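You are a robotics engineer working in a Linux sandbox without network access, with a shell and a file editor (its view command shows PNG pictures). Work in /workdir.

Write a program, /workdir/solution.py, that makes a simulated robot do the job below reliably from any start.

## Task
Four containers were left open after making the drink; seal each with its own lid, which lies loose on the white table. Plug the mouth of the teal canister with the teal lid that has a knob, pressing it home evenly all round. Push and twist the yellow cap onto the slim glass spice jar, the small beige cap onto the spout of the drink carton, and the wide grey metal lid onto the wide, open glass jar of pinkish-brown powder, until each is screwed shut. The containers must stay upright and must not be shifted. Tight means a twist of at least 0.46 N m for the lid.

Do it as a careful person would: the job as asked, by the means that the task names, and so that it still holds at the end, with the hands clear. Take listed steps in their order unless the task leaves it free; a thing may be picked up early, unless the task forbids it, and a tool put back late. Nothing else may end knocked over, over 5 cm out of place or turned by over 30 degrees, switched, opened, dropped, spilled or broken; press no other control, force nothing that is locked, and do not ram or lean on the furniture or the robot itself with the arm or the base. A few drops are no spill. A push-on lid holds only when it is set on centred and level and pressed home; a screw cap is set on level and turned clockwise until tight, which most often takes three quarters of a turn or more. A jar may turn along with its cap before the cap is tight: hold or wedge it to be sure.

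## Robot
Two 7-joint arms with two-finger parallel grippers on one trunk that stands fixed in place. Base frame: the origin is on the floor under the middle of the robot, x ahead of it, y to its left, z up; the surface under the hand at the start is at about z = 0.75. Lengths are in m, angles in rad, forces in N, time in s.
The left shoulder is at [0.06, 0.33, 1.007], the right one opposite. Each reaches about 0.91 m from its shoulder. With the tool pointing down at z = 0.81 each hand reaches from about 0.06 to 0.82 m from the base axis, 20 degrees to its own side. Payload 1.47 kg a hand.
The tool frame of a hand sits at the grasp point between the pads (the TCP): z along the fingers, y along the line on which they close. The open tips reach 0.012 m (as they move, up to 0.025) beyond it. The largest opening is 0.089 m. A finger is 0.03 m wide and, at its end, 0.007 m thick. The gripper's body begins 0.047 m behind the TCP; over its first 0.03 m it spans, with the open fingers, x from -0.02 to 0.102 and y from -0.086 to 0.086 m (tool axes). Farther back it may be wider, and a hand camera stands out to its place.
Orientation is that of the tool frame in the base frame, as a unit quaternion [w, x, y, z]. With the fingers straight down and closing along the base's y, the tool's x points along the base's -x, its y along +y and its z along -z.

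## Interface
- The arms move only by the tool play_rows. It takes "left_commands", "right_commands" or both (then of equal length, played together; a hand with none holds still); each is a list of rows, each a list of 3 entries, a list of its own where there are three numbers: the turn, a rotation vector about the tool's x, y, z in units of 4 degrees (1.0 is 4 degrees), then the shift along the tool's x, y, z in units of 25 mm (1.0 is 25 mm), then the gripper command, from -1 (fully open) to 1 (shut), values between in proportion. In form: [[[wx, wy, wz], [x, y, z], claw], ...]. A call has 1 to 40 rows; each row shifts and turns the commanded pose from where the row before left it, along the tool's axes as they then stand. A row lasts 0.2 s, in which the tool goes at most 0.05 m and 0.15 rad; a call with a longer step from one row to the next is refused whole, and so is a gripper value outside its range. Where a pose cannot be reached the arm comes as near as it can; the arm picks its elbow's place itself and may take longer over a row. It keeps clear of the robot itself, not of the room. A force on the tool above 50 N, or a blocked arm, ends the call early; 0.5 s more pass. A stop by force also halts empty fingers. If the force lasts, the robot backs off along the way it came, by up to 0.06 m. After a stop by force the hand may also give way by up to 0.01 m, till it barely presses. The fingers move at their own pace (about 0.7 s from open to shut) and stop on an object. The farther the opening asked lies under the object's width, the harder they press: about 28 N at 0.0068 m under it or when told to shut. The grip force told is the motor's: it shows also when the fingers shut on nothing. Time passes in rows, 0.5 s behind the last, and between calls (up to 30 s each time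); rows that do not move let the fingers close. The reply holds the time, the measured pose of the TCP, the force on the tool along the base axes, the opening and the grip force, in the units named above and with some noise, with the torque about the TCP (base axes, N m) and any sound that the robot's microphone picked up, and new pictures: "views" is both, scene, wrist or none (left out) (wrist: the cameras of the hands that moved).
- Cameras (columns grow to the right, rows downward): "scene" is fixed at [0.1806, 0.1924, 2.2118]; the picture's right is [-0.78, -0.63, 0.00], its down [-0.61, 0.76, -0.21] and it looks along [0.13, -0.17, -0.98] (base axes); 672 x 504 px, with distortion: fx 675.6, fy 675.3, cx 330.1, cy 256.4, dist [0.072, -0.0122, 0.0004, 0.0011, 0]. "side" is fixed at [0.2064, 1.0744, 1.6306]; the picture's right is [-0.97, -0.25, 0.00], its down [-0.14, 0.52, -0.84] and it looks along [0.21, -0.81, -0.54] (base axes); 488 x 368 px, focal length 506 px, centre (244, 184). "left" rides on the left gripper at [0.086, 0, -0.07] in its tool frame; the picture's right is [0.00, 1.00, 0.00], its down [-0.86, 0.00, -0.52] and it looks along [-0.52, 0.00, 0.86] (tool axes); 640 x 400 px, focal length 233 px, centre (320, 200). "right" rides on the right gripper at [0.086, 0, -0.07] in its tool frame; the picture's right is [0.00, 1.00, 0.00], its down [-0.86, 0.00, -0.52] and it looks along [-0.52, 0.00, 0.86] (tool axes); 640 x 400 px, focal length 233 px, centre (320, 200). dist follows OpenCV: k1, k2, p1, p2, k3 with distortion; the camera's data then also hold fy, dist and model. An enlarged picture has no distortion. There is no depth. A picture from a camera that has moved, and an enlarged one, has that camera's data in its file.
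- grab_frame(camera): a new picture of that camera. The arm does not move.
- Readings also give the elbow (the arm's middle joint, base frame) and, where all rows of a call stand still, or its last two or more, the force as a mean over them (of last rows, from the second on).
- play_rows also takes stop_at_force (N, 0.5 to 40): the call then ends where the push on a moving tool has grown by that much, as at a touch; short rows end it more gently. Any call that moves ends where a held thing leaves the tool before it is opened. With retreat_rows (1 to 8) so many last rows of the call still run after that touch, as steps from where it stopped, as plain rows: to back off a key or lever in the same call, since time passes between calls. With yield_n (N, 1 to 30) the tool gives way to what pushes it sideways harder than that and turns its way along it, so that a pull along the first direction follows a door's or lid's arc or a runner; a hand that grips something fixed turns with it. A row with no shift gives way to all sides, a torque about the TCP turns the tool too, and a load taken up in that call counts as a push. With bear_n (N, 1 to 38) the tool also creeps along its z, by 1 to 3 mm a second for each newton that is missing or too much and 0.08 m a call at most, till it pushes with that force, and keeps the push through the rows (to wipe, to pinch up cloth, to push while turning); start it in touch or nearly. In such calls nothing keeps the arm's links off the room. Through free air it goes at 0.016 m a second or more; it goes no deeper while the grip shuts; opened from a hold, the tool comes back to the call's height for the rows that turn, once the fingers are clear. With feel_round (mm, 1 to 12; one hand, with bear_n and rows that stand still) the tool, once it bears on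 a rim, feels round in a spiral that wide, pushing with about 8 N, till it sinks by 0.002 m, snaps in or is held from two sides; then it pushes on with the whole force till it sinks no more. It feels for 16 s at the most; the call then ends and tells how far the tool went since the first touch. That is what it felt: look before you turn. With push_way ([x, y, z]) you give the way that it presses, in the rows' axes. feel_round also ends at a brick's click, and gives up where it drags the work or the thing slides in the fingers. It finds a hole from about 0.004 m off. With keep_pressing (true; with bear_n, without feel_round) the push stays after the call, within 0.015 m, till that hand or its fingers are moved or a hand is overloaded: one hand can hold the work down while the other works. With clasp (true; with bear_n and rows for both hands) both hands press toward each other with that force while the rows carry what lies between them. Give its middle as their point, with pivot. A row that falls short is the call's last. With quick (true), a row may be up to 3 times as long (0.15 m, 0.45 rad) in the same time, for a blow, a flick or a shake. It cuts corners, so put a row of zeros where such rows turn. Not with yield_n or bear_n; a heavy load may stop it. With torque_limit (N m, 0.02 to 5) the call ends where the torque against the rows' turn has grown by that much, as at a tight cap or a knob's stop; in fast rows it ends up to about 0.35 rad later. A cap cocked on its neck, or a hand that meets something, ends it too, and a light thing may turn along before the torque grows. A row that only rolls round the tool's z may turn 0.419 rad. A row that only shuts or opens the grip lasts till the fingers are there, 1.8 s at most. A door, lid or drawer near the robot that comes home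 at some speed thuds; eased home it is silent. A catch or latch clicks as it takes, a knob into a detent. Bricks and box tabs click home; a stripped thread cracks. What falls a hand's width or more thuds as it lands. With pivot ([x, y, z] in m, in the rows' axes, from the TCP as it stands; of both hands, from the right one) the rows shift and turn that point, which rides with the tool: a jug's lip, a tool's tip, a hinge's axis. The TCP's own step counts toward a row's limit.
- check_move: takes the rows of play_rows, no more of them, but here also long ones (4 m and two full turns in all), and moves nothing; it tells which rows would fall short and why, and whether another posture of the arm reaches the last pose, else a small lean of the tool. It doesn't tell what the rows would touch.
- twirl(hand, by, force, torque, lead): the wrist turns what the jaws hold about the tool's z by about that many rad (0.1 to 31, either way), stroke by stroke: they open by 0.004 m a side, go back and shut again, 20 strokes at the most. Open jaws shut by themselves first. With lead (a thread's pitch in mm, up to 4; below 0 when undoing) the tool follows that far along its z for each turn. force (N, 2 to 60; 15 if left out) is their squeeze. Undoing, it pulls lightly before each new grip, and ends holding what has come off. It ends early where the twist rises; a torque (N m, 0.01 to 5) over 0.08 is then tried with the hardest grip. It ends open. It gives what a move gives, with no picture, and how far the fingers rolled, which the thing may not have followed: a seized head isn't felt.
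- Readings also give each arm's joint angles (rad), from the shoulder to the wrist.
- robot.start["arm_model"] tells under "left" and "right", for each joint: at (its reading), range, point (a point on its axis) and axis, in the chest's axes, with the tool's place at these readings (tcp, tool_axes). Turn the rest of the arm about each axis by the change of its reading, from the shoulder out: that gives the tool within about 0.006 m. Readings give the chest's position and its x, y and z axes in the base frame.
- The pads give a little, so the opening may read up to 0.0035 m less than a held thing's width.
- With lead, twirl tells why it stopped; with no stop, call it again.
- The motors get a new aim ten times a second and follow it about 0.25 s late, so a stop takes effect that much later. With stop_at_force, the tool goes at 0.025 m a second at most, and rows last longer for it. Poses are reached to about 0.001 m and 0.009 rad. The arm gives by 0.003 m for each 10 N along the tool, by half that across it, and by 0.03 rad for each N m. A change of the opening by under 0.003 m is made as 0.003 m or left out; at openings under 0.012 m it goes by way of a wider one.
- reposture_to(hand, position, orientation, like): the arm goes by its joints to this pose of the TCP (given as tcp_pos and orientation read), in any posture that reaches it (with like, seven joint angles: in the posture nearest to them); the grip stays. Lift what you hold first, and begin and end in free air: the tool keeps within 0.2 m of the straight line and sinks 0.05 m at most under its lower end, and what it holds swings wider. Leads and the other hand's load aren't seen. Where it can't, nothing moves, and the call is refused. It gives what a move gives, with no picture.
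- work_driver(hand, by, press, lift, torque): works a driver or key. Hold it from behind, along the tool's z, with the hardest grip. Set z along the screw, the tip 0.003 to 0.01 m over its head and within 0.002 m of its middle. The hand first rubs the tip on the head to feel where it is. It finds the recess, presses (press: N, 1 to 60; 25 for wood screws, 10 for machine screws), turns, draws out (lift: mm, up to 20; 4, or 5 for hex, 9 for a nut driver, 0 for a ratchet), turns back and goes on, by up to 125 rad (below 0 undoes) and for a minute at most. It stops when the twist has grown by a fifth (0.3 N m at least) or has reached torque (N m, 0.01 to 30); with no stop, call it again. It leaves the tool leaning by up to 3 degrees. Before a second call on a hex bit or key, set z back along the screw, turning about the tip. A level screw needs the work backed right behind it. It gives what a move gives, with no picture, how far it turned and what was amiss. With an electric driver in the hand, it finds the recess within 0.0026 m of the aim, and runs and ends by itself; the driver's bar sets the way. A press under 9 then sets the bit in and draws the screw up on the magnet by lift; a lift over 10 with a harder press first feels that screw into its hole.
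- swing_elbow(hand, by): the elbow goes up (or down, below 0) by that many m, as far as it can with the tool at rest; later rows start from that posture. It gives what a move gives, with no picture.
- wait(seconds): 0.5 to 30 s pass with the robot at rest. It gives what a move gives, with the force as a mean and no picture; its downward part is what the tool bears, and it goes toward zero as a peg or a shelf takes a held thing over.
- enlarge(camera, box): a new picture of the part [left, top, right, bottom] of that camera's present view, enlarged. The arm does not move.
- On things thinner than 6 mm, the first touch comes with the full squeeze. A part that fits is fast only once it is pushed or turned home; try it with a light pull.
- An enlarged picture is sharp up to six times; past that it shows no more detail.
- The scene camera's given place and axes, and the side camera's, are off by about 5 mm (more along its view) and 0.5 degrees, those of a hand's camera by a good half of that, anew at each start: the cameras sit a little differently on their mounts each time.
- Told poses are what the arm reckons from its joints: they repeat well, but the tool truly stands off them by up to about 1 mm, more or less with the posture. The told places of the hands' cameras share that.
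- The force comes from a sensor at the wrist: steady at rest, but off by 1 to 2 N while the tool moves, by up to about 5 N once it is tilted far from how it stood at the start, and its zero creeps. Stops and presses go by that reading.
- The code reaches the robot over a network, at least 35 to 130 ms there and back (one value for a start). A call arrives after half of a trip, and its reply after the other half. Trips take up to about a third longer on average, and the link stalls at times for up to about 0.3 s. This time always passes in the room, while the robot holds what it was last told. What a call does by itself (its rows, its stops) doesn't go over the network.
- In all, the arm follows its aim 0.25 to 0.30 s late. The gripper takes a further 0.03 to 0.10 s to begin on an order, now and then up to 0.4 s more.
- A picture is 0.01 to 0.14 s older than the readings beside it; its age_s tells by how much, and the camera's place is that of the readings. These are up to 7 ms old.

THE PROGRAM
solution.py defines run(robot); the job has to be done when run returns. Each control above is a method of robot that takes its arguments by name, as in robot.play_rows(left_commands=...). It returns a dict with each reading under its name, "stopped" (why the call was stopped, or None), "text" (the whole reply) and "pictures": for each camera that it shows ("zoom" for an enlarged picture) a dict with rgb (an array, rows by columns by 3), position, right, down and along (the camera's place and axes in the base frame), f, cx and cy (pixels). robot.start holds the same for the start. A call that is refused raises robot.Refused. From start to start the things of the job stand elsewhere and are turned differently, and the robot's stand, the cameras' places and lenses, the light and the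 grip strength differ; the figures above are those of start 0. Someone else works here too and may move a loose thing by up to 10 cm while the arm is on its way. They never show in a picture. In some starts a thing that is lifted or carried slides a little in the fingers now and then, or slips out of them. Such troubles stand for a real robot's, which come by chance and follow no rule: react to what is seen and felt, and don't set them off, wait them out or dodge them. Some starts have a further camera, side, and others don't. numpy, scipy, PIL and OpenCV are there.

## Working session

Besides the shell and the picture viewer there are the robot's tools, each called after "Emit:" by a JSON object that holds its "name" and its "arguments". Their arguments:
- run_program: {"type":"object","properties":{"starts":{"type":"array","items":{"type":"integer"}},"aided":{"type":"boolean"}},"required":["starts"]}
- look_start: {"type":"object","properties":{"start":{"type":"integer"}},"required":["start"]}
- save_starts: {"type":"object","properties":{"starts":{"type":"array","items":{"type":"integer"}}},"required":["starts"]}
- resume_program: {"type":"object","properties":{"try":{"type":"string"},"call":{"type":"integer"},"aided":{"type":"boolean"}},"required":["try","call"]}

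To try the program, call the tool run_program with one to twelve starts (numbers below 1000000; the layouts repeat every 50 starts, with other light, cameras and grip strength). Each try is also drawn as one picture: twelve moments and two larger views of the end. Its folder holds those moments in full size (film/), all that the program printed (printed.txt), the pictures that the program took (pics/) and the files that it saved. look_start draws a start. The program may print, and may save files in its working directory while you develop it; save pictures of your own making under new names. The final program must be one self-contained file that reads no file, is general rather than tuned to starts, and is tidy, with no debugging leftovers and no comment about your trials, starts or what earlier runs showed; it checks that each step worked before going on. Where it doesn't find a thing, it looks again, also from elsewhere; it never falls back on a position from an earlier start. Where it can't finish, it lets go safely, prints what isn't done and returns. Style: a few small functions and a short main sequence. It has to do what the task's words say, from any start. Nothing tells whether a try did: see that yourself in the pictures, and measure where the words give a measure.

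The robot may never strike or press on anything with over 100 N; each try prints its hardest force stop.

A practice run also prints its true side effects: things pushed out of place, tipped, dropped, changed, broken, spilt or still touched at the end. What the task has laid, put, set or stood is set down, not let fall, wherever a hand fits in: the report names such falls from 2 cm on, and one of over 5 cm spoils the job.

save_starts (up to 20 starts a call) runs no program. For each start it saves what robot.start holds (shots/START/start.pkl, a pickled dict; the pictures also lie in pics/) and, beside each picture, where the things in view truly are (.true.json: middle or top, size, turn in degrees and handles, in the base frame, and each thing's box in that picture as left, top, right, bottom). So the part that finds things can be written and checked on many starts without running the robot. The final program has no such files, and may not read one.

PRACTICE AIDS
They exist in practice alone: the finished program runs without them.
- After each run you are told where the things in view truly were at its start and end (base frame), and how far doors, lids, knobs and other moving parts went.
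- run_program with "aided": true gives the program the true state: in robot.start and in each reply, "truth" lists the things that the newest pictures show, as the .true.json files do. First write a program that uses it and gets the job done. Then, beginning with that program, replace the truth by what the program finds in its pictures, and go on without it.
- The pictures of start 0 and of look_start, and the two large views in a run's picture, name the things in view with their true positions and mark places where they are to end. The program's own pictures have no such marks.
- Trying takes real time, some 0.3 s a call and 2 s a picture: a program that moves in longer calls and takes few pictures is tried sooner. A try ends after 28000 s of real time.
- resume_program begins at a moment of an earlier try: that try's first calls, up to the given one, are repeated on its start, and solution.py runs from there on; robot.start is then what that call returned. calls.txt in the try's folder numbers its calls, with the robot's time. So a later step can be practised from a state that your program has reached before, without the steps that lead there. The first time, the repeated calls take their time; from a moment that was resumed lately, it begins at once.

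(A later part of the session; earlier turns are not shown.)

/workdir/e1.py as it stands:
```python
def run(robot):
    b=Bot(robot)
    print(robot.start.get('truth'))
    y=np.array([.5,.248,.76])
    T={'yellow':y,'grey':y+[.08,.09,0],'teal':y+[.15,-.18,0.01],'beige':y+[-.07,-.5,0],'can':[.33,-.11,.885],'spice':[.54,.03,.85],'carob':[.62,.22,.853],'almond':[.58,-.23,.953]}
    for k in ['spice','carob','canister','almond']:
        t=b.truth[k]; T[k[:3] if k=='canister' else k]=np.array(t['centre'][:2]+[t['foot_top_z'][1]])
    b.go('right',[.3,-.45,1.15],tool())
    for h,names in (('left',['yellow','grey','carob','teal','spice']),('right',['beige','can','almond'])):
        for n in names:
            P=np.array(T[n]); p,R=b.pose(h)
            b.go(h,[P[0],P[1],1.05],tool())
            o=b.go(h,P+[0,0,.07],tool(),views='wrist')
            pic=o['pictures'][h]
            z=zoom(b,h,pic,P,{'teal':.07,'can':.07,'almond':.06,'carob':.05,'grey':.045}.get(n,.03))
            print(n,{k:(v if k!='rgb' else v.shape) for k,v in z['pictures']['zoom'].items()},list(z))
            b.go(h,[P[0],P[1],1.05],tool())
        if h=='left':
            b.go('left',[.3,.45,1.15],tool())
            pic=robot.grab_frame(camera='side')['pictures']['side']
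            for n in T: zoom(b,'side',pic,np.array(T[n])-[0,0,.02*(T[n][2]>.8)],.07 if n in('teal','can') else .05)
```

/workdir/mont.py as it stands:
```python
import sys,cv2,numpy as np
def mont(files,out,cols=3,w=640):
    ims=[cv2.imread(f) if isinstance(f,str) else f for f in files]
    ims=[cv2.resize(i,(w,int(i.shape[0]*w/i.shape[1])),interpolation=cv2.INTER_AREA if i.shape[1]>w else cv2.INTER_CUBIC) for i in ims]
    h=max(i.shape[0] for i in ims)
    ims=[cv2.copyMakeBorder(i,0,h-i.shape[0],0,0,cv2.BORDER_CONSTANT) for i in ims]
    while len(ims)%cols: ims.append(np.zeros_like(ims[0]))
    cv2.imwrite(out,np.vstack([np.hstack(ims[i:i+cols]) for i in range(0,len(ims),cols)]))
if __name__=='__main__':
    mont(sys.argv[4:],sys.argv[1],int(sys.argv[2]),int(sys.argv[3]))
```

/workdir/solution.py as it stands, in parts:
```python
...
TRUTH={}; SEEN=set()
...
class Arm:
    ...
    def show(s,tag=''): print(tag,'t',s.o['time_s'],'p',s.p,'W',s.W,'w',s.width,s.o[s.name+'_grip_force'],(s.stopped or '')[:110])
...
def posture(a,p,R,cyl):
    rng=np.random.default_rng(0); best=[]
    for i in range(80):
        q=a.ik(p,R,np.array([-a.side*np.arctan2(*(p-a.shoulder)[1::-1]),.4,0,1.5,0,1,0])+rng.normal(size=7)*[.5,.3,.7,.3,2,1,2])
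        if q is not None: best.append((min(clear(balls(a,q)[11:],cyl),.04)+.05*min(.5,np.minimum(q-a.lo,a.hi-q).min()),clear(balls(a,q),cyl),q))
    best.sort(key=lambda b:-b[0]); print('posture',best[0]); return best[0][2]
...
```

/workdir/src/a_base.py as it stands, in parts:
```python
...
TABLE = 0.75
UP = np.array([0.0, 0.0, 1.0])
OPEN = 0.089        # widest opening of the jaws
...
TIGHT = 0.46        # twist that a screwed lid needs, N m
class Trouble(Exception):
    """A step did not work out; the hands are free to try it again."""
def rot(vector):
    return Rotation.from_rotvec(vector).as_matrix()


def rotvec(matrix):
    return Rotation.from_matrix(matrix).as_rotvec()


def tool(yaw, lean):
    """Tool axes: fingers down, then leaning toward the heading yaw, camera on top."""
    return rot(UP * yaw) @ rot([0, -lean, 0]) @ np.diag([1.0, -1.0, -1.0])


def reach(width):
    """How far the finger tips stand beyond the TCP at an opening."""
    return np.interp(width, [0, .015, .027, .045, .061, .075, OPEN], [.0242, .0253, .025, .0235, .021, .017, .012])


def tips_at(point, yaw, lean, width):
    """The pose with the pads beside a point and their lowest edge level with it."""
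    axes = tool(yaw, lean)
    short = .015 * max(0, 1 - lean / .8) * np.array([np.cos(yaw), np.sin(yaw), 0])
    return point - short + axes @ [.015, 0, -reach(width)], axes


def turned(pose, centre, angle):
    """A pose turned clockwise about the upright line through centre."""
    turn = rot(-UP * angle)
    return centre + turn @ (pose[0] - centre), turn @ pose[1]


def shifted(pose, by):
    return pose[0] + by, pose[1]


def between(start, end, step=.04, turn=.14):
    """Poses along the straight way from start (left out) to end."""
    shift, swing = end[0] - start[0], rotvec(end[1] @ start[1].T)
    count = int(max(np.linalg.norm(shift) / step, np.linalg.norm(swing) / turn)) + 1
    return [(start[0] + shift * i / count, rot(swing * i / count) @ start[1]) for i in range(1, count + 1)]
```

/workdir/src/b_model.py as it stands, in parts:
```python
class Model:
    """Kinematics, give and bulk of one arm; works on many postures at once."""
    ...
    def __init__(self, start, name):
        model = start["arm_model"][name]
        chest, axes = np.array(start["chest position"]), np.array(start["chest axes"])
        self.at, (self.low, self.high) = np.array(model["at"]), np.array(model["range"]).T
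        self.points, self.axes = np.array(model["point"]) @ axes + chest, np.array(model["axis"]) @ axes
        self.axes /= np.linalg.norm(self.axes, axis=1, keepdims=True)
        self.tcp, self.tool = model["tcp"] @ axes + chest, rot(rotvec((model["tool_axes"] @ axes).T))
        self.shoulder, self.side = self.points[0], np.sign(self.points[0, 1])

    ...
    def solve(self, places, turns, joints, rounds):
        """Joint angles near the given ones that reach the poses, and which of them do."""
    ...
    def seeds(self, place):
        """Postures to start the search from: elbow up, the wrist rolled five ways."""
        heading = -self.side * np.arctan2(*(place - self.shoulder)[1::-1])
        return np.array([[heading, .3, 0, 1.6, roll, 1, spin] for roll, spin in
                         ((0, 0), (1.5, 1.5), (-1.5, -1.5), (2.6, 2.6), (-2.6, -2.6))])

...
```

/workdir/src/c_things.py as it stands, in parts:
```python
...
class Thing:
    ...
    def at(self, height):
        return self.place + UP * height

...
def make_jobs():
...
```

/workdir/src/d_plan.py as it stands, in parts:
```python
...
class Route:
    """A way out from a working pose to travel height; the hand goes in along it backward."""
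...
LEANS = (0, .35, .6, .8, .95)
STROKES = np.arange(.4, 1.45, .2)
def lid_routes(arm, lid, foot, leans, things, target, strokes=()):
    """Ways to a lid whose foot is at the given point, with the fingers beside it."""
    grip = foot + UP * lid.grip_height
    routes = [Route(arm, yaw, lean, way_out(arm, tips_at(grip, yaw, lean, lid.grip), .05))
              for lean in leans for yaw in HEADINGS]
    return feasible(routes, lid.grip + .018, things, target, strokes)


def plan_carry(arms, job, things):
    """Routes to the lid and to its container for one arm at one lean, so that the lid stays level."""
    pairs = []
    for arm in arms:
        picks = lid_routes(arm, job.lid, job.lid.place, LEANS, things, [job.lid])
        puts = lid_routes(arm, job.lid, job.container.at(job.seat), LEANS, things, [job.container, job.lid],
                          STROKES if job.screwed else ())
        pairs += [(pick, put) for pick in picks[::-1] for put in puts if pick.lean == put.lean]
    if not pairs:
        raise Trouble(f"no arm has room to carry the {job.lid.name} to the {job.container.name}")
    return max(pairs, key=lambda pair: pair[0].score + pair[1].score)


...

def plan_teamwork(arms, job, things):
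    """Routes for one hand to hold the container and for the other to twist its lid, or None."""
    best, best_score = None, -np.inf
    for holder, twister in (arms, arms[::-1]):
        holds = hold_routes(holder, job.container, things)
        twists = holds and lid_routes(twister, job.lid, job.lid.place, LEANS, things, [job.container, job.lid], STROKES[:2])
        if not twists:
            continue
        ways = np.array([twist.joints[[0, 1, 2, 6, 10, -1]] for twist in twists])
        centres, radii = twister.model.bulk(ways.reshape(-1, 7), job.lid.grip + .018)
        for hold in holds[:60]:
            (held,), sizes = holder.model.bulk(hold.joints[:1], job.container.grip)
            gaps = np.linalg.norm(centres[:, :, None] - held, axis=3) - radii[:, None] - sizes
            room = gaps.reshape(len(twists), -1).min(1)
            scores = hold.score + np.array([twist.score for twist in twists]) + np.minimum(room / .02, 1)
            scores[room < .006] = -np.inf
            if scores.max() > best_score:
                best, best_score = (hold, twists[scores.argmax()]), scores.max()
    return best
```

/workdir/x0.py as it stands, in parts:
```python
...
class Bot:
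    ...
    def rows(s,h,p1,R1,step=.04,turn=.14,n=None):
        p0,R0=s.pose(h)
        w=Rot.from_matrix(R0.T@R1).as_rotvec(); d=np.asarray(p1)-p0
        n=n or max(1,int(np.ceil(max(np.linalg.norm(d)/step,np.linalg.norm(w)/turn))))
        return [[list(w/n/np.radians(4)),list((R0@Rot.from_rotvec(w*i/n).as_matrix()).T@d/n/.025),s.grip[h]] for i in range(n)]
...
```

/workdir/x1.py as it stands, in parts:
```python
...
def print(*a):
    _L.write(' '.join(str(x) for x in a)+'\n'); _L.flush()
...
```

```bash
cd /workdir && cat > src/e_arm.py <<'E'
class Arm:
    """One arm: its latest readings, the pose it is told to hold, and its basic moves."""

    def __init__(self, robot, name):
        self.robot, self.name, self.model = robot, name, Model(robot.start, name)
        self.read(robot.start)
        self.aim, self.claw, self.route = self.pose, -1.0, None

    def read(self, reply):
        w, x, y, z = reply[self.name + "_orientation"]
        self.pose = np.array(reply[self.name + "_tcp_pos"]), Rotation.from_quat([x, y, z, w]).as_matrix()
        self.joints = np.array(reply[self.name + "_joint angles"])
        self.width = reply[self.name + "_gripper_width"]
        self.load = np.array([reply[self.name + "_wrist_force"], reply[self.name + "_ft_torque"]])
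        self.stopped = reply.get("stopped")

    def follow(self, poses, **options):
        """Plays the poses, one to a row; tells whether the call ran to its end."""
        for first in range(0, len(poses), 40):
            rows, (place, axes) = [], self.aim
            for pose in poses[first:first + 40]:
                turn, shift = rotvec(axes.T @ pose[1]) / np.radians(4), (pose[0] - place) @ axes / .025
                rows.append([turn.tolist(), shift.tolist(), self.claw])
                place, axes = pose
            self.read(self.robot.play_rows(**{self.name + "_commands": rows}, **options))
            self.aim = self.pose if self.stopped else (place, axes)
            if self.stopped:
                return False
        return True

    def move(self, *poses, step=.04):
        """Through free air, by straight lines."""
        way = [pose for start, end in zip((self.aim,) + poses, poses) for pose in between(start, end, step)]
        if not self.follow(way) or np.linalg.norm(self.pose[0] - poses[-1][0]) > .012:
            self.aim = self.pose
            raise Trouble(f"the {self.name} hand did not get where it was sent ({self.stopped})")

    def settle(self, pose):
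        """Moves, and makes good what the arm falls short by."""
        self.move(pose)
        for _ in range(2):
            if np.linalg.norm(self.pose[0] - pose[0]) > .0006 or np.linalg.norm(self.pose[1] - pose[1]) > .008:
                self.aim = self.pose
                self.move(pose)

    def feel(self, pose, force=3.0, step=.004):
        """Moves until something is touched; tells how far the hand is then from the pose."""
        self.follow(between(self.aim, pose, step), stop_at_force=force)
        return np.linalg.norm(self.pose[0] - pose[0])

    def jaws(self, width):
        self.claw = float(np.clip(1 - 2 * width / OPEN, -1, 1))
        self.follow([self.aim])

    def tare(self):
        """Takes the present load, at rest, as zero."""
        self.follow([self.aim] * 3)
        self.zero = self.load @ self.pose[1]

    def felt(self, point):
        """Force on the hand and torque about a point, since the last tare."""
        force, torque = self.load - self.zero @ self.pose[1].T
        return force, torque + np.cross(self.pose[0] - point, force)

    def strained(self, pose, point, force, torque=(0, 0, 0)):
        """What the yielding arm must be told so that it stays at the pose under this load at the point."""
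        (joints,), _ = self.model.solve(pose[0], pose[1][None], self.joints[None], 6)
        give = self.model.give(joints) @ np.r_[force, torque + np.cross(point - pose[0], force)]
        return pose[0] - give[:3], rot(-give[3:]) @ pose[1]

    def relax(self):
        """Stops pushing and stays where the hand is."""
        self.follow(between(self.aim, self.pose, .005))

    def travel(self, pose, joints):
        """By the joints from one pose at travel height to another."""
        x, y, z, w = Rotation.from_matrix(pose[1]).as_quat()
        try:
            self.read(self.robot.reposture_to(hand=self.name, position=pose[0].tolist(),
                                              orientation=[w, x, y, z], like=joints.tolist()))
        except self.robot.Refused as refusal:
            raise Trouble(f"the {self.name} arm finds no way ({refusal})")
        self.aim = self.pose
        if self.stopped:
            raise Trouble(f"the {self.name} arm was stopped on its way ({self.stopped})")

    def visit(self, place, yaw, lean):
        """Goes to a pose at travel height in the plain posture."""
        self.leave()
        pose = np.array(place), tool(yaw, lean)
        self.travel(pose, self.model.solve(pose[0], pose[1][None], self.model.seeds(pose[0])[:1], 30)[0][0])

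    def park(self):
        self.visit([.3, self.model.side * .47, 1.17], self.model.side * .4, 0)

    def enter(self, route):
        """Goes in along a route as far as the pose that looks at the work."""
        self.leave()
        self.travel(route.poses[-1], route.joints[-1])
        self.route = route
        self.move(route.poses[-2])

    def leave(self):
        """Straight up, and back out along the route by which it came."""
        if self.route:
            _, over, look, entry = self.route.poses
            lifted = shifted(self.pose, UP * max(0, over[0][2] - self.pose[0][2]))
            self.route, self.aim = None, self.pose
            self.move(lifted, look, entry)


E
cat > src/g_steps.py <<'E'
def grip_pose(route, lid, foot):
    return tips_at(foot + UP * lid.grip_height, route.yaw, route.lean, lid.grip)


def grasp(arm, thing):
    arm.jaws(0)
    if abs(arm.width + .001 - thing.grip) > .004:
        arm.jaws(min(OPEN, thing.grip + .018))
        raise Trouble(f"the fingers did not close on the {thing.name}")


def pick_up(route, lid, eyes):
    """Looks at the lid from just above it, and takes it."""
    arm, planned = route.arm, lid.place
    arm.enter(route)
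    arm.jaws(lid.grip + .018)
    eyes.locate(arm, lid, planned)
    arm.settle(shifted(grip_pose(route, lid, lid.place), UP * .05))
    eyes.locate(arm, lid, planned)
    pose = grip_pose(route, lid, lid.place)
    arm.settle(shifted(pose, UP * .025))
    if arm.feel(pose) > .003:
        raise Trouble(f"the hand met something on its way down to the {lid.name}")
    grasp(arm, lid)
    return (lid.place - arm.pose[0]) @ arm.pose[1]


def set_on(route, job, foot, eyes):
    """Lowers the held lid, whose foot is at the given place in the hand, level and centred onto its container."""
    arm, lid, container, planned = route.arm, job.lid, job.container, job.container.place
    arm.enter(route)
    for _ in range(3):
        eyes.locate(arm, container, planned)
        foot, axes = eyes.in_hand(arm, lid, foot, route.poses[0][1])
        home = container.at(job.seat) - axes @ foot, axes
        clear = shifted(home, UP * (container.height - job.seat + .004))
        arm.move(shifted(clear, UP * .03))
        arm.settle(clear)
        if arm.feel(shifted(home, UP * -.003), 4.0, .002) < .0075 + (not job.screwed) * .005:
            lid.place = container.at(job.seat)
            return
        arm.move(shifted(clear, UP * .03), route.poses[2])
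    raise Trouble(f"the {lid.name} does not go onto the {container.name}")


def push(arm, point, forces):
    """Pushes straight down at a point with rising force, without pushing sideways or tilting; gives the correction."""
    pose, extra = arm.pose, np.zeros((2, 3))
    for force in forces:
        aim = arm.strained(pose, point, UP * force + extra[0], extra[1])
        if not arm.follow(between(arm.aim, aim, .005) + [aim] * 3):
            raise Trouble(f"the push was stopped ({arm.stopped})")
        felt, torque = arm.felt(point)
        heading = np.cross(pose[1][:, 1], UP)
        extra += [UP * force - felt, -(torque @ heading) * heading]
    return extra


def twist(route, job, force, goal, most, least=0.0):
    """Turns the gripped lid stroke by stroke, pushing with a force, until the twist is at the goal; gives the twist."""
    arm, lid, done, torque = route.arm, job.lid, 0.0, 0.0
    while True:
        arm.tare()
        start, angle, centre = arm.pose, 0.0, lid.at(lid.height)
        if force:
            arm.follow(between(arm.aim, arm.strained(start, centre, UP * force), .005))
        while angle < route.stroke - .05 and done < most and (torque < goal or done < least):
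            step = min(np.clip((goal + .05 - torque) / 1.8, .06, .27) if done >= least else .5, route.stroke - angle)
            way = [arm.strained(turned(start, centre, a), centre, UP * force)
                   for a in np.linspace(angle, angle + step, int(step / .08) + 2)[1:]]
            if not arm.follow(way + way[-1:] * 3):
                break
            angle, done, torque = angle + step, done + step, arm.felt(centre)[1][2]
        arm.relax()
        arm.jaws(lid.grip + .012)
        if done >= most or (torque >= goal and done >= least):
            return torque
        done += .1 * (angle == 0)
        pose = grip_pose(route, lid, lid.at(.001))
        arm.move(*[turned(pose, centre, a) for a in np.linspace(angle, 0, int(angle / .14) + 2)], step=.05)
        arm.settle(pose)
        grasp(arm, lid)


def tighten_held(hold, turn, job, eyes):
    """One hand holds the container while the other twists the lid tight."""
    lid, container, holder, arm = job.lid, job.container, hold.arm, turn.arm
    arm.park()
    holder.enter(hold)
    holder.jaws(container.grip + .025)
    holder.settle(hold.poses[1])
    if holder.feel(hold.poses[0]) > .003:
        raise Trouble(f"the hand met something beside the {container.name}")
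    grasp(holder, container)
    arm.enter(turn)
    arm.jaws(lid.grip + .018)
    arm.settle(turn.poses[1])
    eyes.locate(arm, lid, lid.place)
    pose = grip_pose(turn, lid, lid.at(.001))
    arm.settle(shifted(pose, UP * .025))
    if arm.feel(pose) > .003:
        raise Trouble(f"the hand met something on its way down to the {lid.name}")
    grasp(arm, lid)
    torque = twist(turn, job, 0, TIGHT + .08, 6.5)
    arm.park()
    holder.jaws(container.grip + .025)
    holder.park()
    return torque


def touch_top(route, lid, width, eyes):
    """Sets the finger tips, so far apart, on top of a lid that is on its container; gives the point touched."""
    arm = route.arm
    arm.move(shifted(tips_at(lid.at(lid.height), route.yaw, route.lean, width, 0), UP * .04))
    arm.jaws(lid.grip + .015)
    eyes.locate(arm, lid, lid.place)
    arm.jaws(width)
    pose = tips_at(lid.at(lid.height), route.yaw, route.lean, width, 0)
    arm.settle(shifted(pose, UP * .008))
    arm.tare()
    if arm.feel(shifted(pose, UP * -.006), step=.002) < .002:
        raise Trouble(f"the {lid.name} is not felt where it is seen")
    return lid.at(lid.height + arm.pose[0][2] - pose[0][2])


def press_and_twist(route, job, eyes):
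    """Twists a lid with the finger tips while pressing so hard that the table holds the container; gives the twist."""
    arm, lid, peak = route.arm, job.lid, 46.0
    width = lid.grip - .012
    top = touch_top(route, lid, width, eyes)
    arm.jaws(width + .002)
    pose, steady = arm.pose, min(.028 / np.linalg.norm(arm.model.give(arm.joints)[:3, 2]), 32)
    extra = push(arm, top, (10, steady, steady))
    forces = np.r_[np.linspace(steady, peak, 7)[1:], [peak] * 16, np.linspace(peak, steady, 7)[1:], [steady] * 4]
    angles = np.r_[[0] * 7, np.linspace(0, .34, 13)[1:], [.34] * 3, np.linspace(.34, .37, 7)[1:], [.37] * 4]
    grip = .3 * job.container.radius
    finished = arm.follow([arm.strained(turned(pose, top, angle), top, UP * force + rot(-UP * angle) @ extra[0],
                                        rot(-UP * angle) @ extra[1] + UP * grip * force * min(1, angle / .2))
                           for force, angle in zip(forces, angles)])
    force, torque = arm.felt(top)
    arm.relax()
    arm.follow(between(arm.aim, shifted(arm.pose, UP * .01), .005))
    return torque[2] / force[2] * peak if finished else 0.0


def press_home(route, job, eyes):
    """Presses on the knob of a push-on lid; tells whether the lid is then right down."""
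    arm, lid = route.arm, job.lid
    arm.relax()
    arm.jaws(lid.grip + .018)
    arm.move(shifted(arm.pose, UP * .04))
    top = touch_top(route, lid, 0, eyes)
    before = arm.pose[0][2]
    push(arm, top, (10, 20, 28))
    arm.relax()
    return top[2] + arm.pose[0][2] - before < lid.at(lid.height)[2] + .002


def seal(arms, job, things, eyes):
    pick, put = plan_carry(arms, job, things)
    arm, lid = pick.arm, job.lid
    set_on(put, job, pick_up(pick, lid, eyes), eyes)
    if not job.screwed:
        done = press_home(put, job, eyes)
        arm.park()
        return done
    team = plan_teamwork(arms, job, things)
    if team and not (PRESS_ONLY and lid.name == "grey lid"):
        twist(put, job, 8, np.inf, 2.2, 2.2)
        arm.move(shifted(arm.pose, UP * .05), put.poses[1])
        eyes.locate(arm, lid, lid.place)
        job.container.place = lid.at(-job.seat)
        eyes.locate(arm, job.container, job.container.place)
        arm.park()
        team = plan_teamwork(arms, job, things)
        return tighten_held(*team, job, eyes) >= TIGHT
    twist(put, job, 15, 3.3 * job.container.radius, 8, 3)
    route = lid_routes(arm, lid, lid.at(lid.height), LEANS[1:], things, [job.container, lid], STROKES[:1])[0]
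    arm.enter(route)
    done = any(press_and_twist(route, job, eyes) >= TIGHT + .02 for _ in range(3))
    arm.park()
    return done


E
python - <<'E'
s=open('/workdir/src/a_base.py').read()
s=s.replace('''def tips_at(point, yaw, lean, width):
    """The pose with the pads beside a point and their lowest edge level with it."""
    axes = tool(yaw, lean)
    short = .015 * max(0, 1 - lean / .8) * np.array([np.cos(yaw), np.sin(yaw), 0])
    return point - short + axes @ [.015, 0, -reach(width)], axes''','''def tips_at(point, yaw, lean, width, centred=True):
    """The pose with the lowest edge of the finger tips at a point; centred, the pads' middle is brought nearer it."""
    axes = tool(yaw, lean)
    short = centred * .015 * max(0, 1 - lean / .7) * np.array([np.cos(yaw), np.sin(yaw), 0])
    return point - short + axes @ [.015, 0, -reach(width)], axes''')
open('/workdir/src/a_base.py','w').write(s)
E
cat > dev_log.py <<'E'
import json,pickle,traceback
np.set_printoptions(precision=4,suppress=True,linewidth=200)
_L=open('log.txt','w'); SEEN=set(); TRUTH={}; CLOCK=[0,0]
def log(*a):
    _L.write(f'[{CLOCK[1]} {CLOCK[0]:.0f}s] '+' '.join(str(x) for x in a)+'\n'); _L.flush()
def note(o):
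    for t in o.get('truth',[]) or []:
        if 'size' not in t: continue
        n=t['name']
        if n=='lid':
            n={27:'beige cap',39:'yellow cap',61:'grey lid',112:'teal lid'}.get(int(round(t['size'][0]*1000)),'lid?')
            if n=='grey lid' and t['centre'][2]==.859 and t['yaw']==-82: continue
        TRUTH[{'almond drink carton':'carton','carob jar':'wide jar'}.get(n,n)]=t
class Spy:
    def __init__(s,r): s._r=r; s.start=r.start; s.Refused=r.Refused; note(r.start)
    def __getattr__(s,n):
        f=getattr(s._r,n)
        def g(**k):
            CLOCK[1]+=1
            try: o=f(**k)
            except s.Refused as e: log('REFUSED',n,str(e)[:200]); raise
            note(o); CLOCK[0]=o.get('time_s',CLOCK[0])
            x=[l for l in o.get('text','').split('\n') if n not in('enlarge','grab_frame') and not l.startswith(('left_','right_','chest','time_s','head pan','left joints','right joints','truth')) and len(l)<400 and l.strip() and l not in SEEN and 'as much as was asked' not in l]
            SEEN.update(l for l in x if 'so far' in l)
            if x: log('   TEXT:',n,[l[:150] for l in x])
            return o
        return g
def traced(name,show=lambda *a:''):
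    f=globals()[name]
    def g(*a,**k):
        r=f(*a,**k); log(name,show(r,*a)); return r
    globals()[name]=g
def rname(r): return f'{r.arm.name} yaw {np.degrees(r.yaw):.0f} lean {r.lean} stroke {r.stroke:.1f} score {r.score:.2f} q {np.round(r.joints[0],2)}'
def tstate(*names): return ' '.join(f"{n} {TRUTH[n]['centre']} y{TRUTH[n]['yaw']} t{TRUTH[n]['tilt']}" for n in names if n in TRUTH)+(f" rel {(TRUTH[names[1]]['yaw']-TRUTH[names[0]]['yaw'])%360}" if len(names)==2 and all(n in TRUTH for n in names) else '')
E
cat > dev_aided.py <<'E'
PRESS_ONLY=True
class Eyes:
    def __init__(s,robot): s.robot=robot; s.n=0
    def shoot(s,arm,thing,what):
        o=s.robot.grab_frame(camera=arm.name); pic=o['pictures'][arm.name]
        c=thing.at(thing.height) if what=='loc' else arm.pose[0]+arm.pose[1][:,2]*.02
        d=c-pic['position']; z=d@pic['along']; u=pic['cx']+pic['f']*(d@pic['right'])/z; v=pic['cy']+pic['f']*(d@pic['down'])/z; r=pic['f']*(max(thing.radius,thing.length*1.2)+.025)/z
        zo=s.robot.enlarge(camera=arm.name,box=[int(max(0,u-r)),int(max(0,v-r)),int(min(640,u+r)),int(min(400,v+r))])
        keep=lambda p:{k:(cv2.imencode('.png',v)[1] if k=='rgb' else v) for k,v in p.items()}
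        s.n+=1; pickle.dump(dict(what=what,name=thing.name,arm=arm.name,pose=arm.pose,width=arm.width,pic=keep(pic),zoom=keep(zo['pictures']['zoom']),truth=dict(TRUTH),guess=thing.place),open(f'look_{s.n:02d}.pkl','wb'))
    def put(s,thing):
        t=TRUTH[thing.name]; thing.place=np.r_[t['centre'][:2],thing.place[2] if thing.place is not None else TABLE]; thing.yaw=np.radians(t['yaw'])
    def locate(s,arm,thing,planned):
        s.shoot(arm,thing,'loc'); s.put(thing)
        if np.linalg.norm(thing.place-planned)>.015: raise Trouble(f'{thing.name} moved {thing.place-planned}')
    def in_hand(s,arm,lid,foot,axes):
        s.shoot(arm,lid,'held'); t=TRUTH[lid.name]; f=(np.array(t['centre'])-UP*lid.height/2-arm.pose[0])@arm.pose[1]
        log('   in hand',(f-foot)*1000,'tilt',t['tilt']); return f,axes
traced('plan_carry',lambda r,*a:'\n      '+rname(r[0])+'\n      '+rname(r[1]))
traced('plan_teamwork',lambda r,*a:r and '\n      '+rname(r[0])+'\n      '+rname(r[1]))
traced('pick_up',lambda r,rt,*a:(r,rt.arm.width))
traced('set_on',lambda r,rt,j,*a:tstate(j.container.name))
def _tw(r,rt,j,*a):
    rt.arm.robot.grab_frame(camera='scene'); rt.arm.robot.grab_frame(camera=rt.arm.name); return f'{r:.3f} '+tstate(j.container.name,j.lid.name)
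traced('twist',_tw); traced('press_and_twist',_tw); traced('press_home',_tw)
traced('touch_top',lambda r,rt,l,*a:f'top off {(r[2]-l.at(l.height)[2])*1000:.1f} w {rt.arm.width}')
traced('push',lambda r,a,p,f:f'{np.round(f,1)} extra {r.ravel()} felt {np.ravel(a.felt(p))} w {a.width}')
_felt=Arm.felt; TQ=[]
def run(robot):
    robot=Spy(robot); arms=[Arm(robot,'left'),Arm(robot,'right')]; eyes=Eyes(robot)
    jobs=make_jobs(); things=[t for j in jobs for t in (j.lid,j.container)]
    for a in arms:
        a.visit([.5,.2*a.model.side,1.22],-.25*a.model.side,.45); o=robot.grab_frame(camera=a.name); a.park()
    for t in things: eyes.put(t)
    for j in jobs:
        if ONLY and j.lid.name not in ONLY: continue
        for attempt in range(2):
            try: log('JOB',j.lid.name,seal(arms,j,things,eyes)); break
            except Trouble as e:
                log('TROUBLE',e)
                if 'moved' not in str(e): return
                for a in arms: a.park()
            except Exception: log(traceback.format_exc()); return
E
cat > build_aided.sh <<'E'
cd /workdir; cat src/a_base.py src/b_model.py src/c_things.py src/d_plan.py src/e_arm.py src/g_steps.py dev_log.py dev_aided.py > solution.py; echo "ONLY=${1:-[]}" >> solution.py
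E
cat > lgs.sh <<'E'
for d in $(ls -d /workdir/runs/* | tail -${1:-1}); do echo == $d; cat $d/log.txt | grep -v "${3:-ZZZZ}" | cut -c1-${2:-220}; done
E
sh build_aided.sh; python -c "import solution"
```

```text
(no output)
```

Emit:
{"name": "run_program", "arguments": {"starts": [32], "aided": true}}

```text
start 32: the program crashed; ended at 11 s after 6 calls; force stops 0; side effects: none; picture: runs/025_start32/film.png
truly, at the start (base frame, m): canister middle [0.405, -0.099, 0.817], turned -63.0 degrees; spice jar middle [0.537, 0.035, 0.8], turned 111.0 degrees; almond drink carton middle [0.514, -0.357, 0.851], turned -56.0 degrees; carob jar middle [0.789, 0.203, 0.801], turned -105.0 degrees; lid middle [0.543, 0.27, 0.759], turned -90.0 degrees; lid middle [0.473, -0.23, 0.755], turned -90.0 degrees
truly, at the end (base frame, m): canister middle [0.405, -0.099, 0.817], turned -63.0 degrees; spice jar middle [0.537, 0.035, 0.8], turned 111.0 degrees; almond drink carton middle [0.514, -0.357, 0.851], turned -56.0 degrees; carob jar middle [0.789, 0.203, 0.801], turned -105.0 degrees
Traceback (most recent call last):
  File "solution.py", line 669, in run
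    for t in things: eyes.put(t)
                     ~~~~~~~~^^^
  File "solution.py", line 647, in put
    t=TRUTH[thing.name]; thing.place=np.r_[t['centre'][:2],thing.place[2] if thing.place is not None else TABLE]; thing.yaw=np.radians(t['yaw'])
      ~~~~~^^^^^^^^^^^^
KeyError: 'teal lid'
```

```bash
cd /workdir && sh lgs.sh
```

```text
== /workdir/runs/025_start32
```

```bash
cd /workdir && ls runs/025_start32/pics; python - <<'E'
import json
for c in ('left','right','scene','side'):
    d=json.load(open(f'/workdir/shots/32/pics/000_{c}.true.json')); print(c,[k for k in d if k!='things'],[(t['name'],t.get('size')) for t in d['things']])
E
python mont.py v/m1.png 2 640 runs/025_start32/pics/00[1-9]*.png
```

```text
000_left.json
000_left.png
000_right.json
000_right.png
000_scene.json
000_scene.png
000_side.json
000_side.png
002_left.json
002_left.png
006_right.json
006_right.png
left ['time_s'] [('canister', [0.106, 0.106, 0.135]), ('spice jar', [0.043, 0.043, 0.1]), ('almond drink carton', [0.09, 0.061, 0.203]), ('carob jar', [0.072, 0.072, 0.103]), ('lid', [0.039, 0.039, 0.018]), ('lid', [0.027, 0.027, 0.011])]
right ['time_s'] [('canister', [0.106, 0.106, 0.135]), ('spice jar', [0.043, 0.043, 0.1]), ('almond drink carton', [0.09, 0.061, 0.203]), ('carob jar', [0.072, 0.072, 0.103]), ('lid', [0.039, 0.039, 0.018]), ('lid', [0.027, 0.027, 0.011])]
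scene ['time_s'] [('canister', [0.106, 0.106, 0.135]), ('spice jar', [0.043, 0.043, 0.1]), ('almond drink carton', [0.09, 0.061, 0.203]), ('carob jar', [0.072, 0.072, 0.103]), ('lid', [0.039, 0.039, 0.018]), ('lid', [0.027, 0.027, 0.011])]
side ['time_s'] [('canister', [0.106, 0.106, 0.135]), ('spice jar', [0.043, 0.043, 0.1]), ('almond drink carton', [0.09, 0.061, 0.203]), ('carob jar', [0.072, 0.072, 0.103]), ('lid', [0.039, 0.039, 0.018]), ('lid', [0.027, 0.027, 0.011])]
```

View /workdir/v/m1.png

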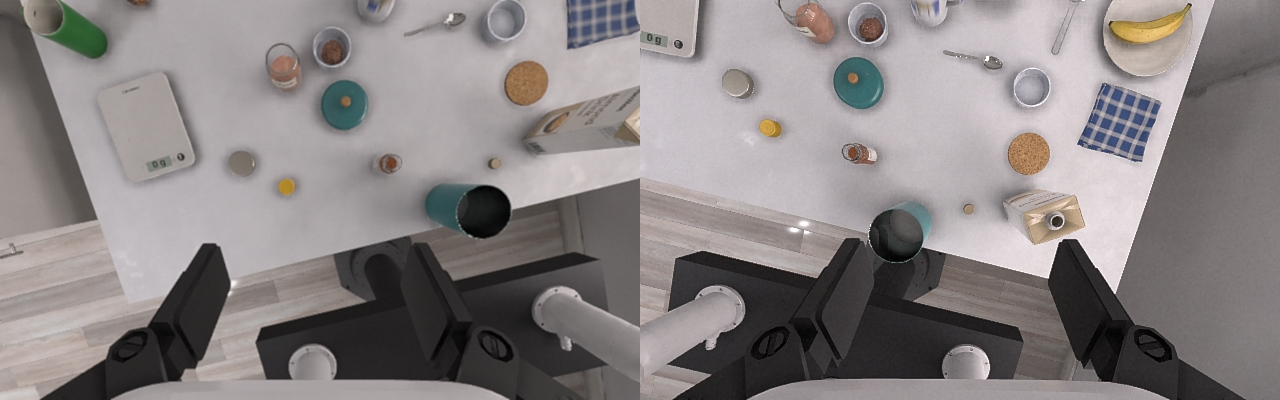

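```bash
cd /workdir && python - <<'E'
s=open('dev_aided.py').read()
s=s.replace("""o=robot.grab_frame(camera=a.name); a.park()
""","""o=robot.grab_frame(camera=a.name)
        for box in ([150,0,330,230],[330,0,510,230],[0,0,200,250],[440,0,640,250]):
            if not all(t.name in TRUTH for t in things): robot.enlarge(camera=a.name,box=box)
        a.park()
    offs={'yellow cap':(0,0),'beige cap':(-.07,-.5),'grey lid':(.08,.09),'teal lid':(.15,-.18)}
    log('known',list(TRUTH)); o=[np.array(TRUTH[n]['centre'][:2])-b for n,b in offs.items() if n in TRUTH][0]
    for n,b in offs.items(): TRUTH.setdefault(n,dict(centre=list(o+b)+[0],yaw=0,tilt=0))
""")
open('dev_aided.py','w').write(s)
E
sh build_aided.sh
```

```text
(no output)
```

Emit:
{"name": "run_program", "arguments": {"starts": [32], "aided": true}}

```text
start 32: the program ran to its end; ended at 594 s after 457 calls; force stops 0; side effects: none; picture: runs/026_start32/film.png
truly, at the start (base frame, m): canister middle [0.405, -0.099, 0.817], turned -63.0 degrees; spice jar middle [0.537, 0.035, 0.8], turned 111.0 degrees; almond drink carton middle [0.514, -0.357, 0.851], turned -56.0 degrees; carob jar middle [0.789, 0.203, 0.801], turned -105.0 degrees; lid middle [0.543, 0.27, 0.759], turned -90.0 degrees; lid middle [0.473, -0.23, 0.755], turned -90.0 degrees
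truly, at the end (base frame, m): canister middle [0.405, -0.099, 0.817], turned -63.0 degrees; spice jar middle [0.537, 0.034, 0.8], turned 59.0 degrees; almond drink carton middle [0.513, -0.356, 0.851], turned -56.0 degrees; carob jar middle [0.783, 0.198, 0.801], turned -129.0 degrees; lid middle [0.513, -0.356, 0.951], turned -55.0 degrees
truly, parts that move: syrup bottle flip lid turns from 0 (shut) to 150 (open) degrees: -0 at the start, -0 to -0 on the way, -0 at the end; kitchen scale tare button slides from 0 (shut) to 2 (open) mm: -0 at the start, -0 to -0 on the way, -0 at the end
```

```bash
cd /workdir && sh lgs.sh
```

```text
== /workdir/runs/026_start32
[14 11s] known ['canister', 'spice jar', 'carton', 'wide jar', 'yellow cap', 'beige cap']
[14 11s] plan_carry 
      left yaw 340 lean 0 stroke 0.0 score 1.00 q [ 0.36  0.91 -0.    1.16  0.    1.07  0.01]
      left yaw 310 lean 0 stroke 0.0 score 1.00 q [ 0.9   0.3  -0.    1.78  0.    1.06  0.02]
[27 26s] pick_up (array([-0.0003,  0.0003,  0.0539]), 0.0205)
[34 31s]    in hand [0.8673 1.1353 0.3042] tilt 4
[38 38s] set_on canister [0.405, -0.099, 0.817] y-63.0 t0
[51 49s] touch_top top off 1.7 w 0.0
[52 50s]    TEXT: play_rows ['heard: snap']
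[54 54s] push [10 20 28] extra [-2.      2.4996  1.9996  0.0846 -0.101   0.    ] felt [ 0.3004 -0.6002 27.6002 -0.041   0.0246  0.0176] w 0.0
[57 55s] press_home 1.000 canister [0.405, -0.099, 0.817] y-63.0 t0 teal lid [0.405, -0.099, 0.893] y-121.0 t0 rel 302.0
[59 60s] JOB teal lid True
[59 60s] plan_carry 
      left yaw 350 lean 0 stroke 0.0 score 1.00 q [ 0.12  0.36  0.    2.18 -0.    0.6  -0.05]
      left yaw 0 lean 0 stroke 1.4 score 1.56 q [ 0.37  0.42  0.21  1.81 -0.11  0.92 -0.77]
[74 75s] pick_up (array([0.0001, 0.0003, 0.026 ]), 0.0384)
[81 80s]    in hand [ 0.2968 -0.4964 -2.2982] tilt 0
[86 87s] set_on spice jar [0.536, 0.035, 0.8] y111.0 t0
[86 87s] plan_teamwork 
      right yaw 320 lean 1.4 stroke 0.0 score -0.12 q [ 1.43  1.09 -0.5   1.48 -0.94  1.29  2.38]
      left yaw 340 lean 0 stroke 0.6 score 1.24 q [ 0.49  0.41  0.07  1.81 -0.04  0.92 -0.37]
[105 117s] twist 0.022 spice jar [0.538, 0.034, 0.8] y59.0 t0 yellow cap [0.538, 0.034, 0.847] y145.0 t0 rel 86.0
[112 124s] plan_teamwork 
      right yaw 320 lean 1.4 stroke 0.0 score -0.12 q [ 1.43  1.09 -0.5   1.48 -0.94  1.29  2.38]
      left yaw 340 lean 0 stroke 0.6 score 1.24 q [ 0.49  0.42  0.07  1.8  -0.04  0.92 -0.37]
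[193 227s] twist 0.640 spice jar [0.537, 0.034, 0.8] y59.0 t0 yellow cap [0.537, 0.034, 0.845] y-29.0 t0 rel 272.0
[198 239s] JOB yellow cap True
[198 239s] plan_carry 
      right yaw 340 lean 0 stroke 0.0 score 0.77 q [ 0.29  0.21 -0.05  2.42  0.02  0.52  0.57]
      right yaw 290 lean 0 stroke 1.4 score 1.56 q [-0.06 -0.05 -0.    2.08 -0.    1.11  2.56]
[211 253s] pick_up (array([0.0003, 0.0002, 0.0267]), 0.0269)
[218 258s]    in hand [ 1.5656 -0.3408  0.1942] tilt 0
[223 264s] set_on carton [0.513, -0.357, 0.852] y-56.0 t0
[223 264s] plan_teamwork 
      left yaw -56 lean 0.9 stroke 0.0 score 0.49 q [ 0.93  0.81  0.02  1.46 -0.37 -0.04  0.34]
      right yaw 100 lean 0.95 stroke 0.6 score 0.91 q [-0.56 -0.03  0.06  2.26  1.03  1.25 -2.16]
[243 292s] twist 0.021 carton [0.513, -0.357, 0.851] y-56.0 t0 beige cap [0.513, -0.357, 0.952] y78.0 t0 rel 134.0
[250 299s] plan_teamwork 
      left yaw -56 lean 0.9 stroke 0.0 score 0.49 q [ 0.93  0.81  0.02  1.47 -0.37 -0.04  0.34]
      right yaw 100 lean 0.95 stroke 0.6 score 0.91 q [-0.56 -0.03  0.06  2.26  1.03  1.25 -2.17]
[311 377s] twist 0.619 carton [0.513, -0.357, 0.852] y-56.0 t0 beige cap [0.513, -0.357, 0.951] y-55.0 t0 rel 1.0
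[316 390s] JOB beige cap True
[316 390s] plan_carry 
      left yaw 350 lean 0.35 stroke 0.0 score 0.89 q [ 0.03  0.46 -0.06  2.16  0.48  0.2  -0.65]
      left yaw 20 lean 0.35 stroke 1.4 score 1.44 q [-0.28  1.06  0.75  1.   -0.41  1.04 -0.79]
[330 406s] pick_up (array([-0.0079, -0.    ,  0.0249]), 0.0605)
[337 413s]    in hand [ 2.6937 -0.0575 -1.3442] tilt 1
[342 420s] set_on wide jar [0.788, 0.203, 0.802] y-105.0 t1
[342 420s] plan_teamwork None
[395 498s] twist 0.171 wide jar [0.787, 0.203, 0.801] y-111.0 t0 grey lid [0.787, 0.203, 0.849] y51.0 t0 rel 162.0
[408 515s] touch_top top off 1.0 w 0.0486
[412 521s] push [10.  24.7 24.7] extra [-2.6016  1.6027  1.3001  0.1008 -0.0178  0.    ] felt [ 0.1008 -0.2008 25.4008 -0.0437  0.1427 -0.0512] w 0.0493
[415 532s]    TEXT: play_rows ['stopped in row 3 (left hand): the held thing left the tool; the commanded pose is now the measured one']
[417 532s] press_and_twist 0.258 wide jar [0.786, 0.201, 0.801] y-117.0 t0 grey lid [0.786, 0.201, 0.849] y37.0 t0 rel 154.0
[427 542s] touch_top top off 0.8 w 0.0493
[431 548s] push [10.  24.7 24.7] extra [-4.6009  0.6001  2.0857  0.0659 -0.0116  0.    ] felt [ 0.7     0.     24.6    -0.0221  0.0554 -0.0194] w 0.0515
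[436 559s] press_and_twist 0.185 wide jar [0.785, 0.199, 0.801] y-124.0 t0 grey lid [0.785, 0.199, 0.849] y27.0 t0 rel 151.0
[446 570s] touch_top top off 1.0 w 0.0486
[450 578s] push [10.  24.7 24.7] extra [-2.6039  0.1975  1.8    -0.0207  0.0036  0.    ] felt [ 0.2015  0.201  24.4981  0.0629  0.0384  0.0113] w 0.0496
[452 588s]    TEXT: play_rows ['stopped in row 3 (left hand): the held thing left the tool; the commanded pose is now the measured one']
[453 589s]    TEXT: play_rows ['stopped in row 1 (left hand): the held thing left the tool; the commanded pose is now the measured one']
[455 589s] press_and_twist 0.031 wide jar [0.783, 0.198, 0.801] y-129.0 t0 grey lid [0.783, 0.198, 0.849] y22.0 t0 rel 151.0
[457 594s] JOB grey lid False
```

```bash
cd /workdir
ls -l --time-style=+%T runs/026_start32/ | head -40 | awk '{print $6,$7}' | tr '\n' ' '; grep -n "" runs/026_start32/calls.txt | sed -n '395,420p' | tr '\n' ';'
cat > dev_f6.py <<'E'
def setup(robot):
    global arms,eyes,jobs,things
    robot=Spy(robot); arms=[Arm(robot,'left'),Arm(robot,'right')]; eyes=Eyes(robot)
    for a in arms: a.claw=1-2*min(OPEN,a.width)/OPEN
    jobs=make_jobs(); things=[t for j in jobs for t in (j.lid,j.container)]
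    return robot
def run(robot):
    robot=setup(robot); arm=arms[0]; job=jobs[3]; lid=job.lid
    lid.place=np.array([.786,.201,TABLE+job.seat]); job.container.place=np.array([.786,.201,TABLE])
    def st(): robot.grab_frame(camera='left'); return tstate('wide jar','grey lid')
    for width,lean in ((.049,.35),(.054,.35),(.054,.9)):
        route=Route(arm,-.05,lean,[])
        arm.move(shifted(arm.pose,UP*.03)); st(); eyes.put(lid)
        pose=tips_at(lid.at(lid.height),route.yaw,lean,width,0); arm.move(shifted(pose,UP*.03)); arm.jaws(.07); arm.jaws(width); arm.settle(shifted(pose,UP*.008)); arm.tare(); arm.feel(shifted(pose,UP*-.006),step=.002)
        top=lid.at(lid.height); pose=arm.pose; N=24
        extra=push(arm,top,(10,N,N)); log(st())
        for a in (.04,.08,.12,.16,.24,.32):
            P=arm.strained(turned(pose,top,a),top,UP*N+rot(-UP*a)@extra[0],rot(-UP*a)@extra[1])
            arm.follow(between(arm.aim,P,.005,.03)+[P]*3); f,t=arm.felt(top)
            log(width,lean,a,'turned %.3f'%-rotvec(arm.pose[1]@pose[1].T)[2],f,t,arm.width)
        log(st()); arm.relax(); arm.follow(between(arm.aim,shifted(arm.pose,UP*.01),.005))
E
cat > bx.sh <<'E'
cd /workdir; cat src/a_base.py src/b_model.py src/c_things.py src/d_plan.py src/e_arm.py src/g_steps.py dev_log.py dev_aided.py $1 > solution.py
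E
sh bx.sh dev_f6.py
```

```text
  00:00:00 calls.txt 00:18:53 film 00:00:00 film.png 00:18:15 log.txt 00:00:48 look_01.pkl 00:00:53 look_02.pkl 00:01:13 look_03.pkl 00:01:14 look_04.pkl 00:01:32 look_05.pkl 00:02:08 look_06.pkl 00:02:14 look_07.pkl 00:02:37 look_08.pkl 00:02:38 look_09.pkl 00:03:53 look_10.pkl 00:03:54 look_11.pkl 00:04:37 look_12.pkl 00:07:40 look_13.pkl 00:07:45 look_14.pkl 00:08:01 look_15.pkl 00:08:02 look_16.pkl 00:09:15 look_17.pkl 00:09:16 look_18.pkl 00:09:59 look_19.pkl 00:13:02 look_20.pkl 00:13:08 look_21.pkl 00:13:29 look_22.pkl 00:13:30 look_23.pkl 00:16:11 look_24.pkl 00:16:50 look_25.pkl 00:17:28 look_26.pkl 00:18:10 pics 00:00:18 printed.txt 00:00:18 solution.py 395:395 498.6 s grab_frame;396:396 501.5 s play_rows;397:397 503.0 s reposture_to;398:398 505.4 s play_rows;399:399 506.7 s play_rows;400:400 508.3 s play_rows;401:401 508.3 s grab_frame;402:402 508.4 s enlarge;403:403 509.4 s play_rows;404:404 510.2 s play_rows;405:405 511.0 s play_rows;406:406 511.7 s play_rows;407:407 512.9 s play_rows;408:408 515.0 s play_rows;409:409 516.3 s play_rows;410:410 518.0 s play_rows;411:411 520.0 s play_rows;412:412 521.4 s play_rows;413:413 529.5 s play_rows;414:414 531.3 s play_rows;415:415 532.2 s play_rows;416:416 532.3 s grab_frame;417:417 532.3 s grab_frame;418:418 533.5 s play_rows;419:419 534.5 s play_rows;420:420 534.6 s grab_frame;
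```

Emit:
{"name": "resume_program", "arguments": {"try": "026_start32", "call": 415, "aided": true}}

```text
start 32: the program ran to its end; ended at 622 s after 67 calls; force stops 0; side effects: none; picture: runs/027_start32/film.png
truly, at the start (base frame, m): canister middle [0.405, -0.099, 0.817], turned -63.0 degrees; spice jar middle [0.537, 0.035, 0.8], turned 111.0 degrees; almond drink carton middle [0.514, -0.357, 0.851], turned -56.0 degrees; carob jar middle [0.789, 0.203, 0.801], turned -105.0 degrees; lid middle [0.543, 0.27, 0.759], turned -90.0 degrees; lid middle [0.473, -0.23, 0.755], turned -90.0 degrees
truly, at the end (base frame, m): canister middle [0.405, -0.099, 0.817], turned -63.0 degrees; spice jar middle [0.537, 0.034, 0.8], turned 59.0 degrees; almond drink carton middle [0.513, -0.356, 0.851], turned -56.0 degrees; carob jar middle [0.784, 0.194, 0.801], turned -160.0 degrees; lid middle [0.784, 0.194, 0.849], turned -7.0 degrees; small dish middle [0.817, 0.09, 0.763], turned -90.0 degrees; painted mug middle [0.893, -0.048, 0.801], turned -90.0 degrees; lid middle [0.537, 0.034, 0.845], turned -29.0 degrees; syrup bottle flip lid middle [1.075, 0.17, 0.921], turned to -0.0 degrees (shut 0.0, open 150.0); syrup bottle middle [1.075, 0.17, 0.833], turned -96.0 degrees; lid middle [0.513, -0.356, 0.951], turned -55.0 degrees; kitchen scale tare button middle [0.672, 0.49, 0.769], slid to -0.0 (shut 0.0, open 0.002); kitchen scale middle [0.755, 0.55, 0.759], turned -87.0 degrees; lid middle [1.05, 0.48, 0.859], turned -82.0 degrees; teaspoon middle [0.813, -0.15, 0.757], turned -90.0 degrees; almonds jar middle [1.05, 0.48, 0.806], turned -82.0 degrees
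truly, parts that move: syrup bottle flip lid turns from 0 (shut) to 150 (open) degrees: -0 at the start, -0 to -0 on the way, -0 at the end; kitchen scale tare button slides from 0 (shut) to 2 (open) mm: -0 at the start, -0 to -0 on the way, -0 at the end
```

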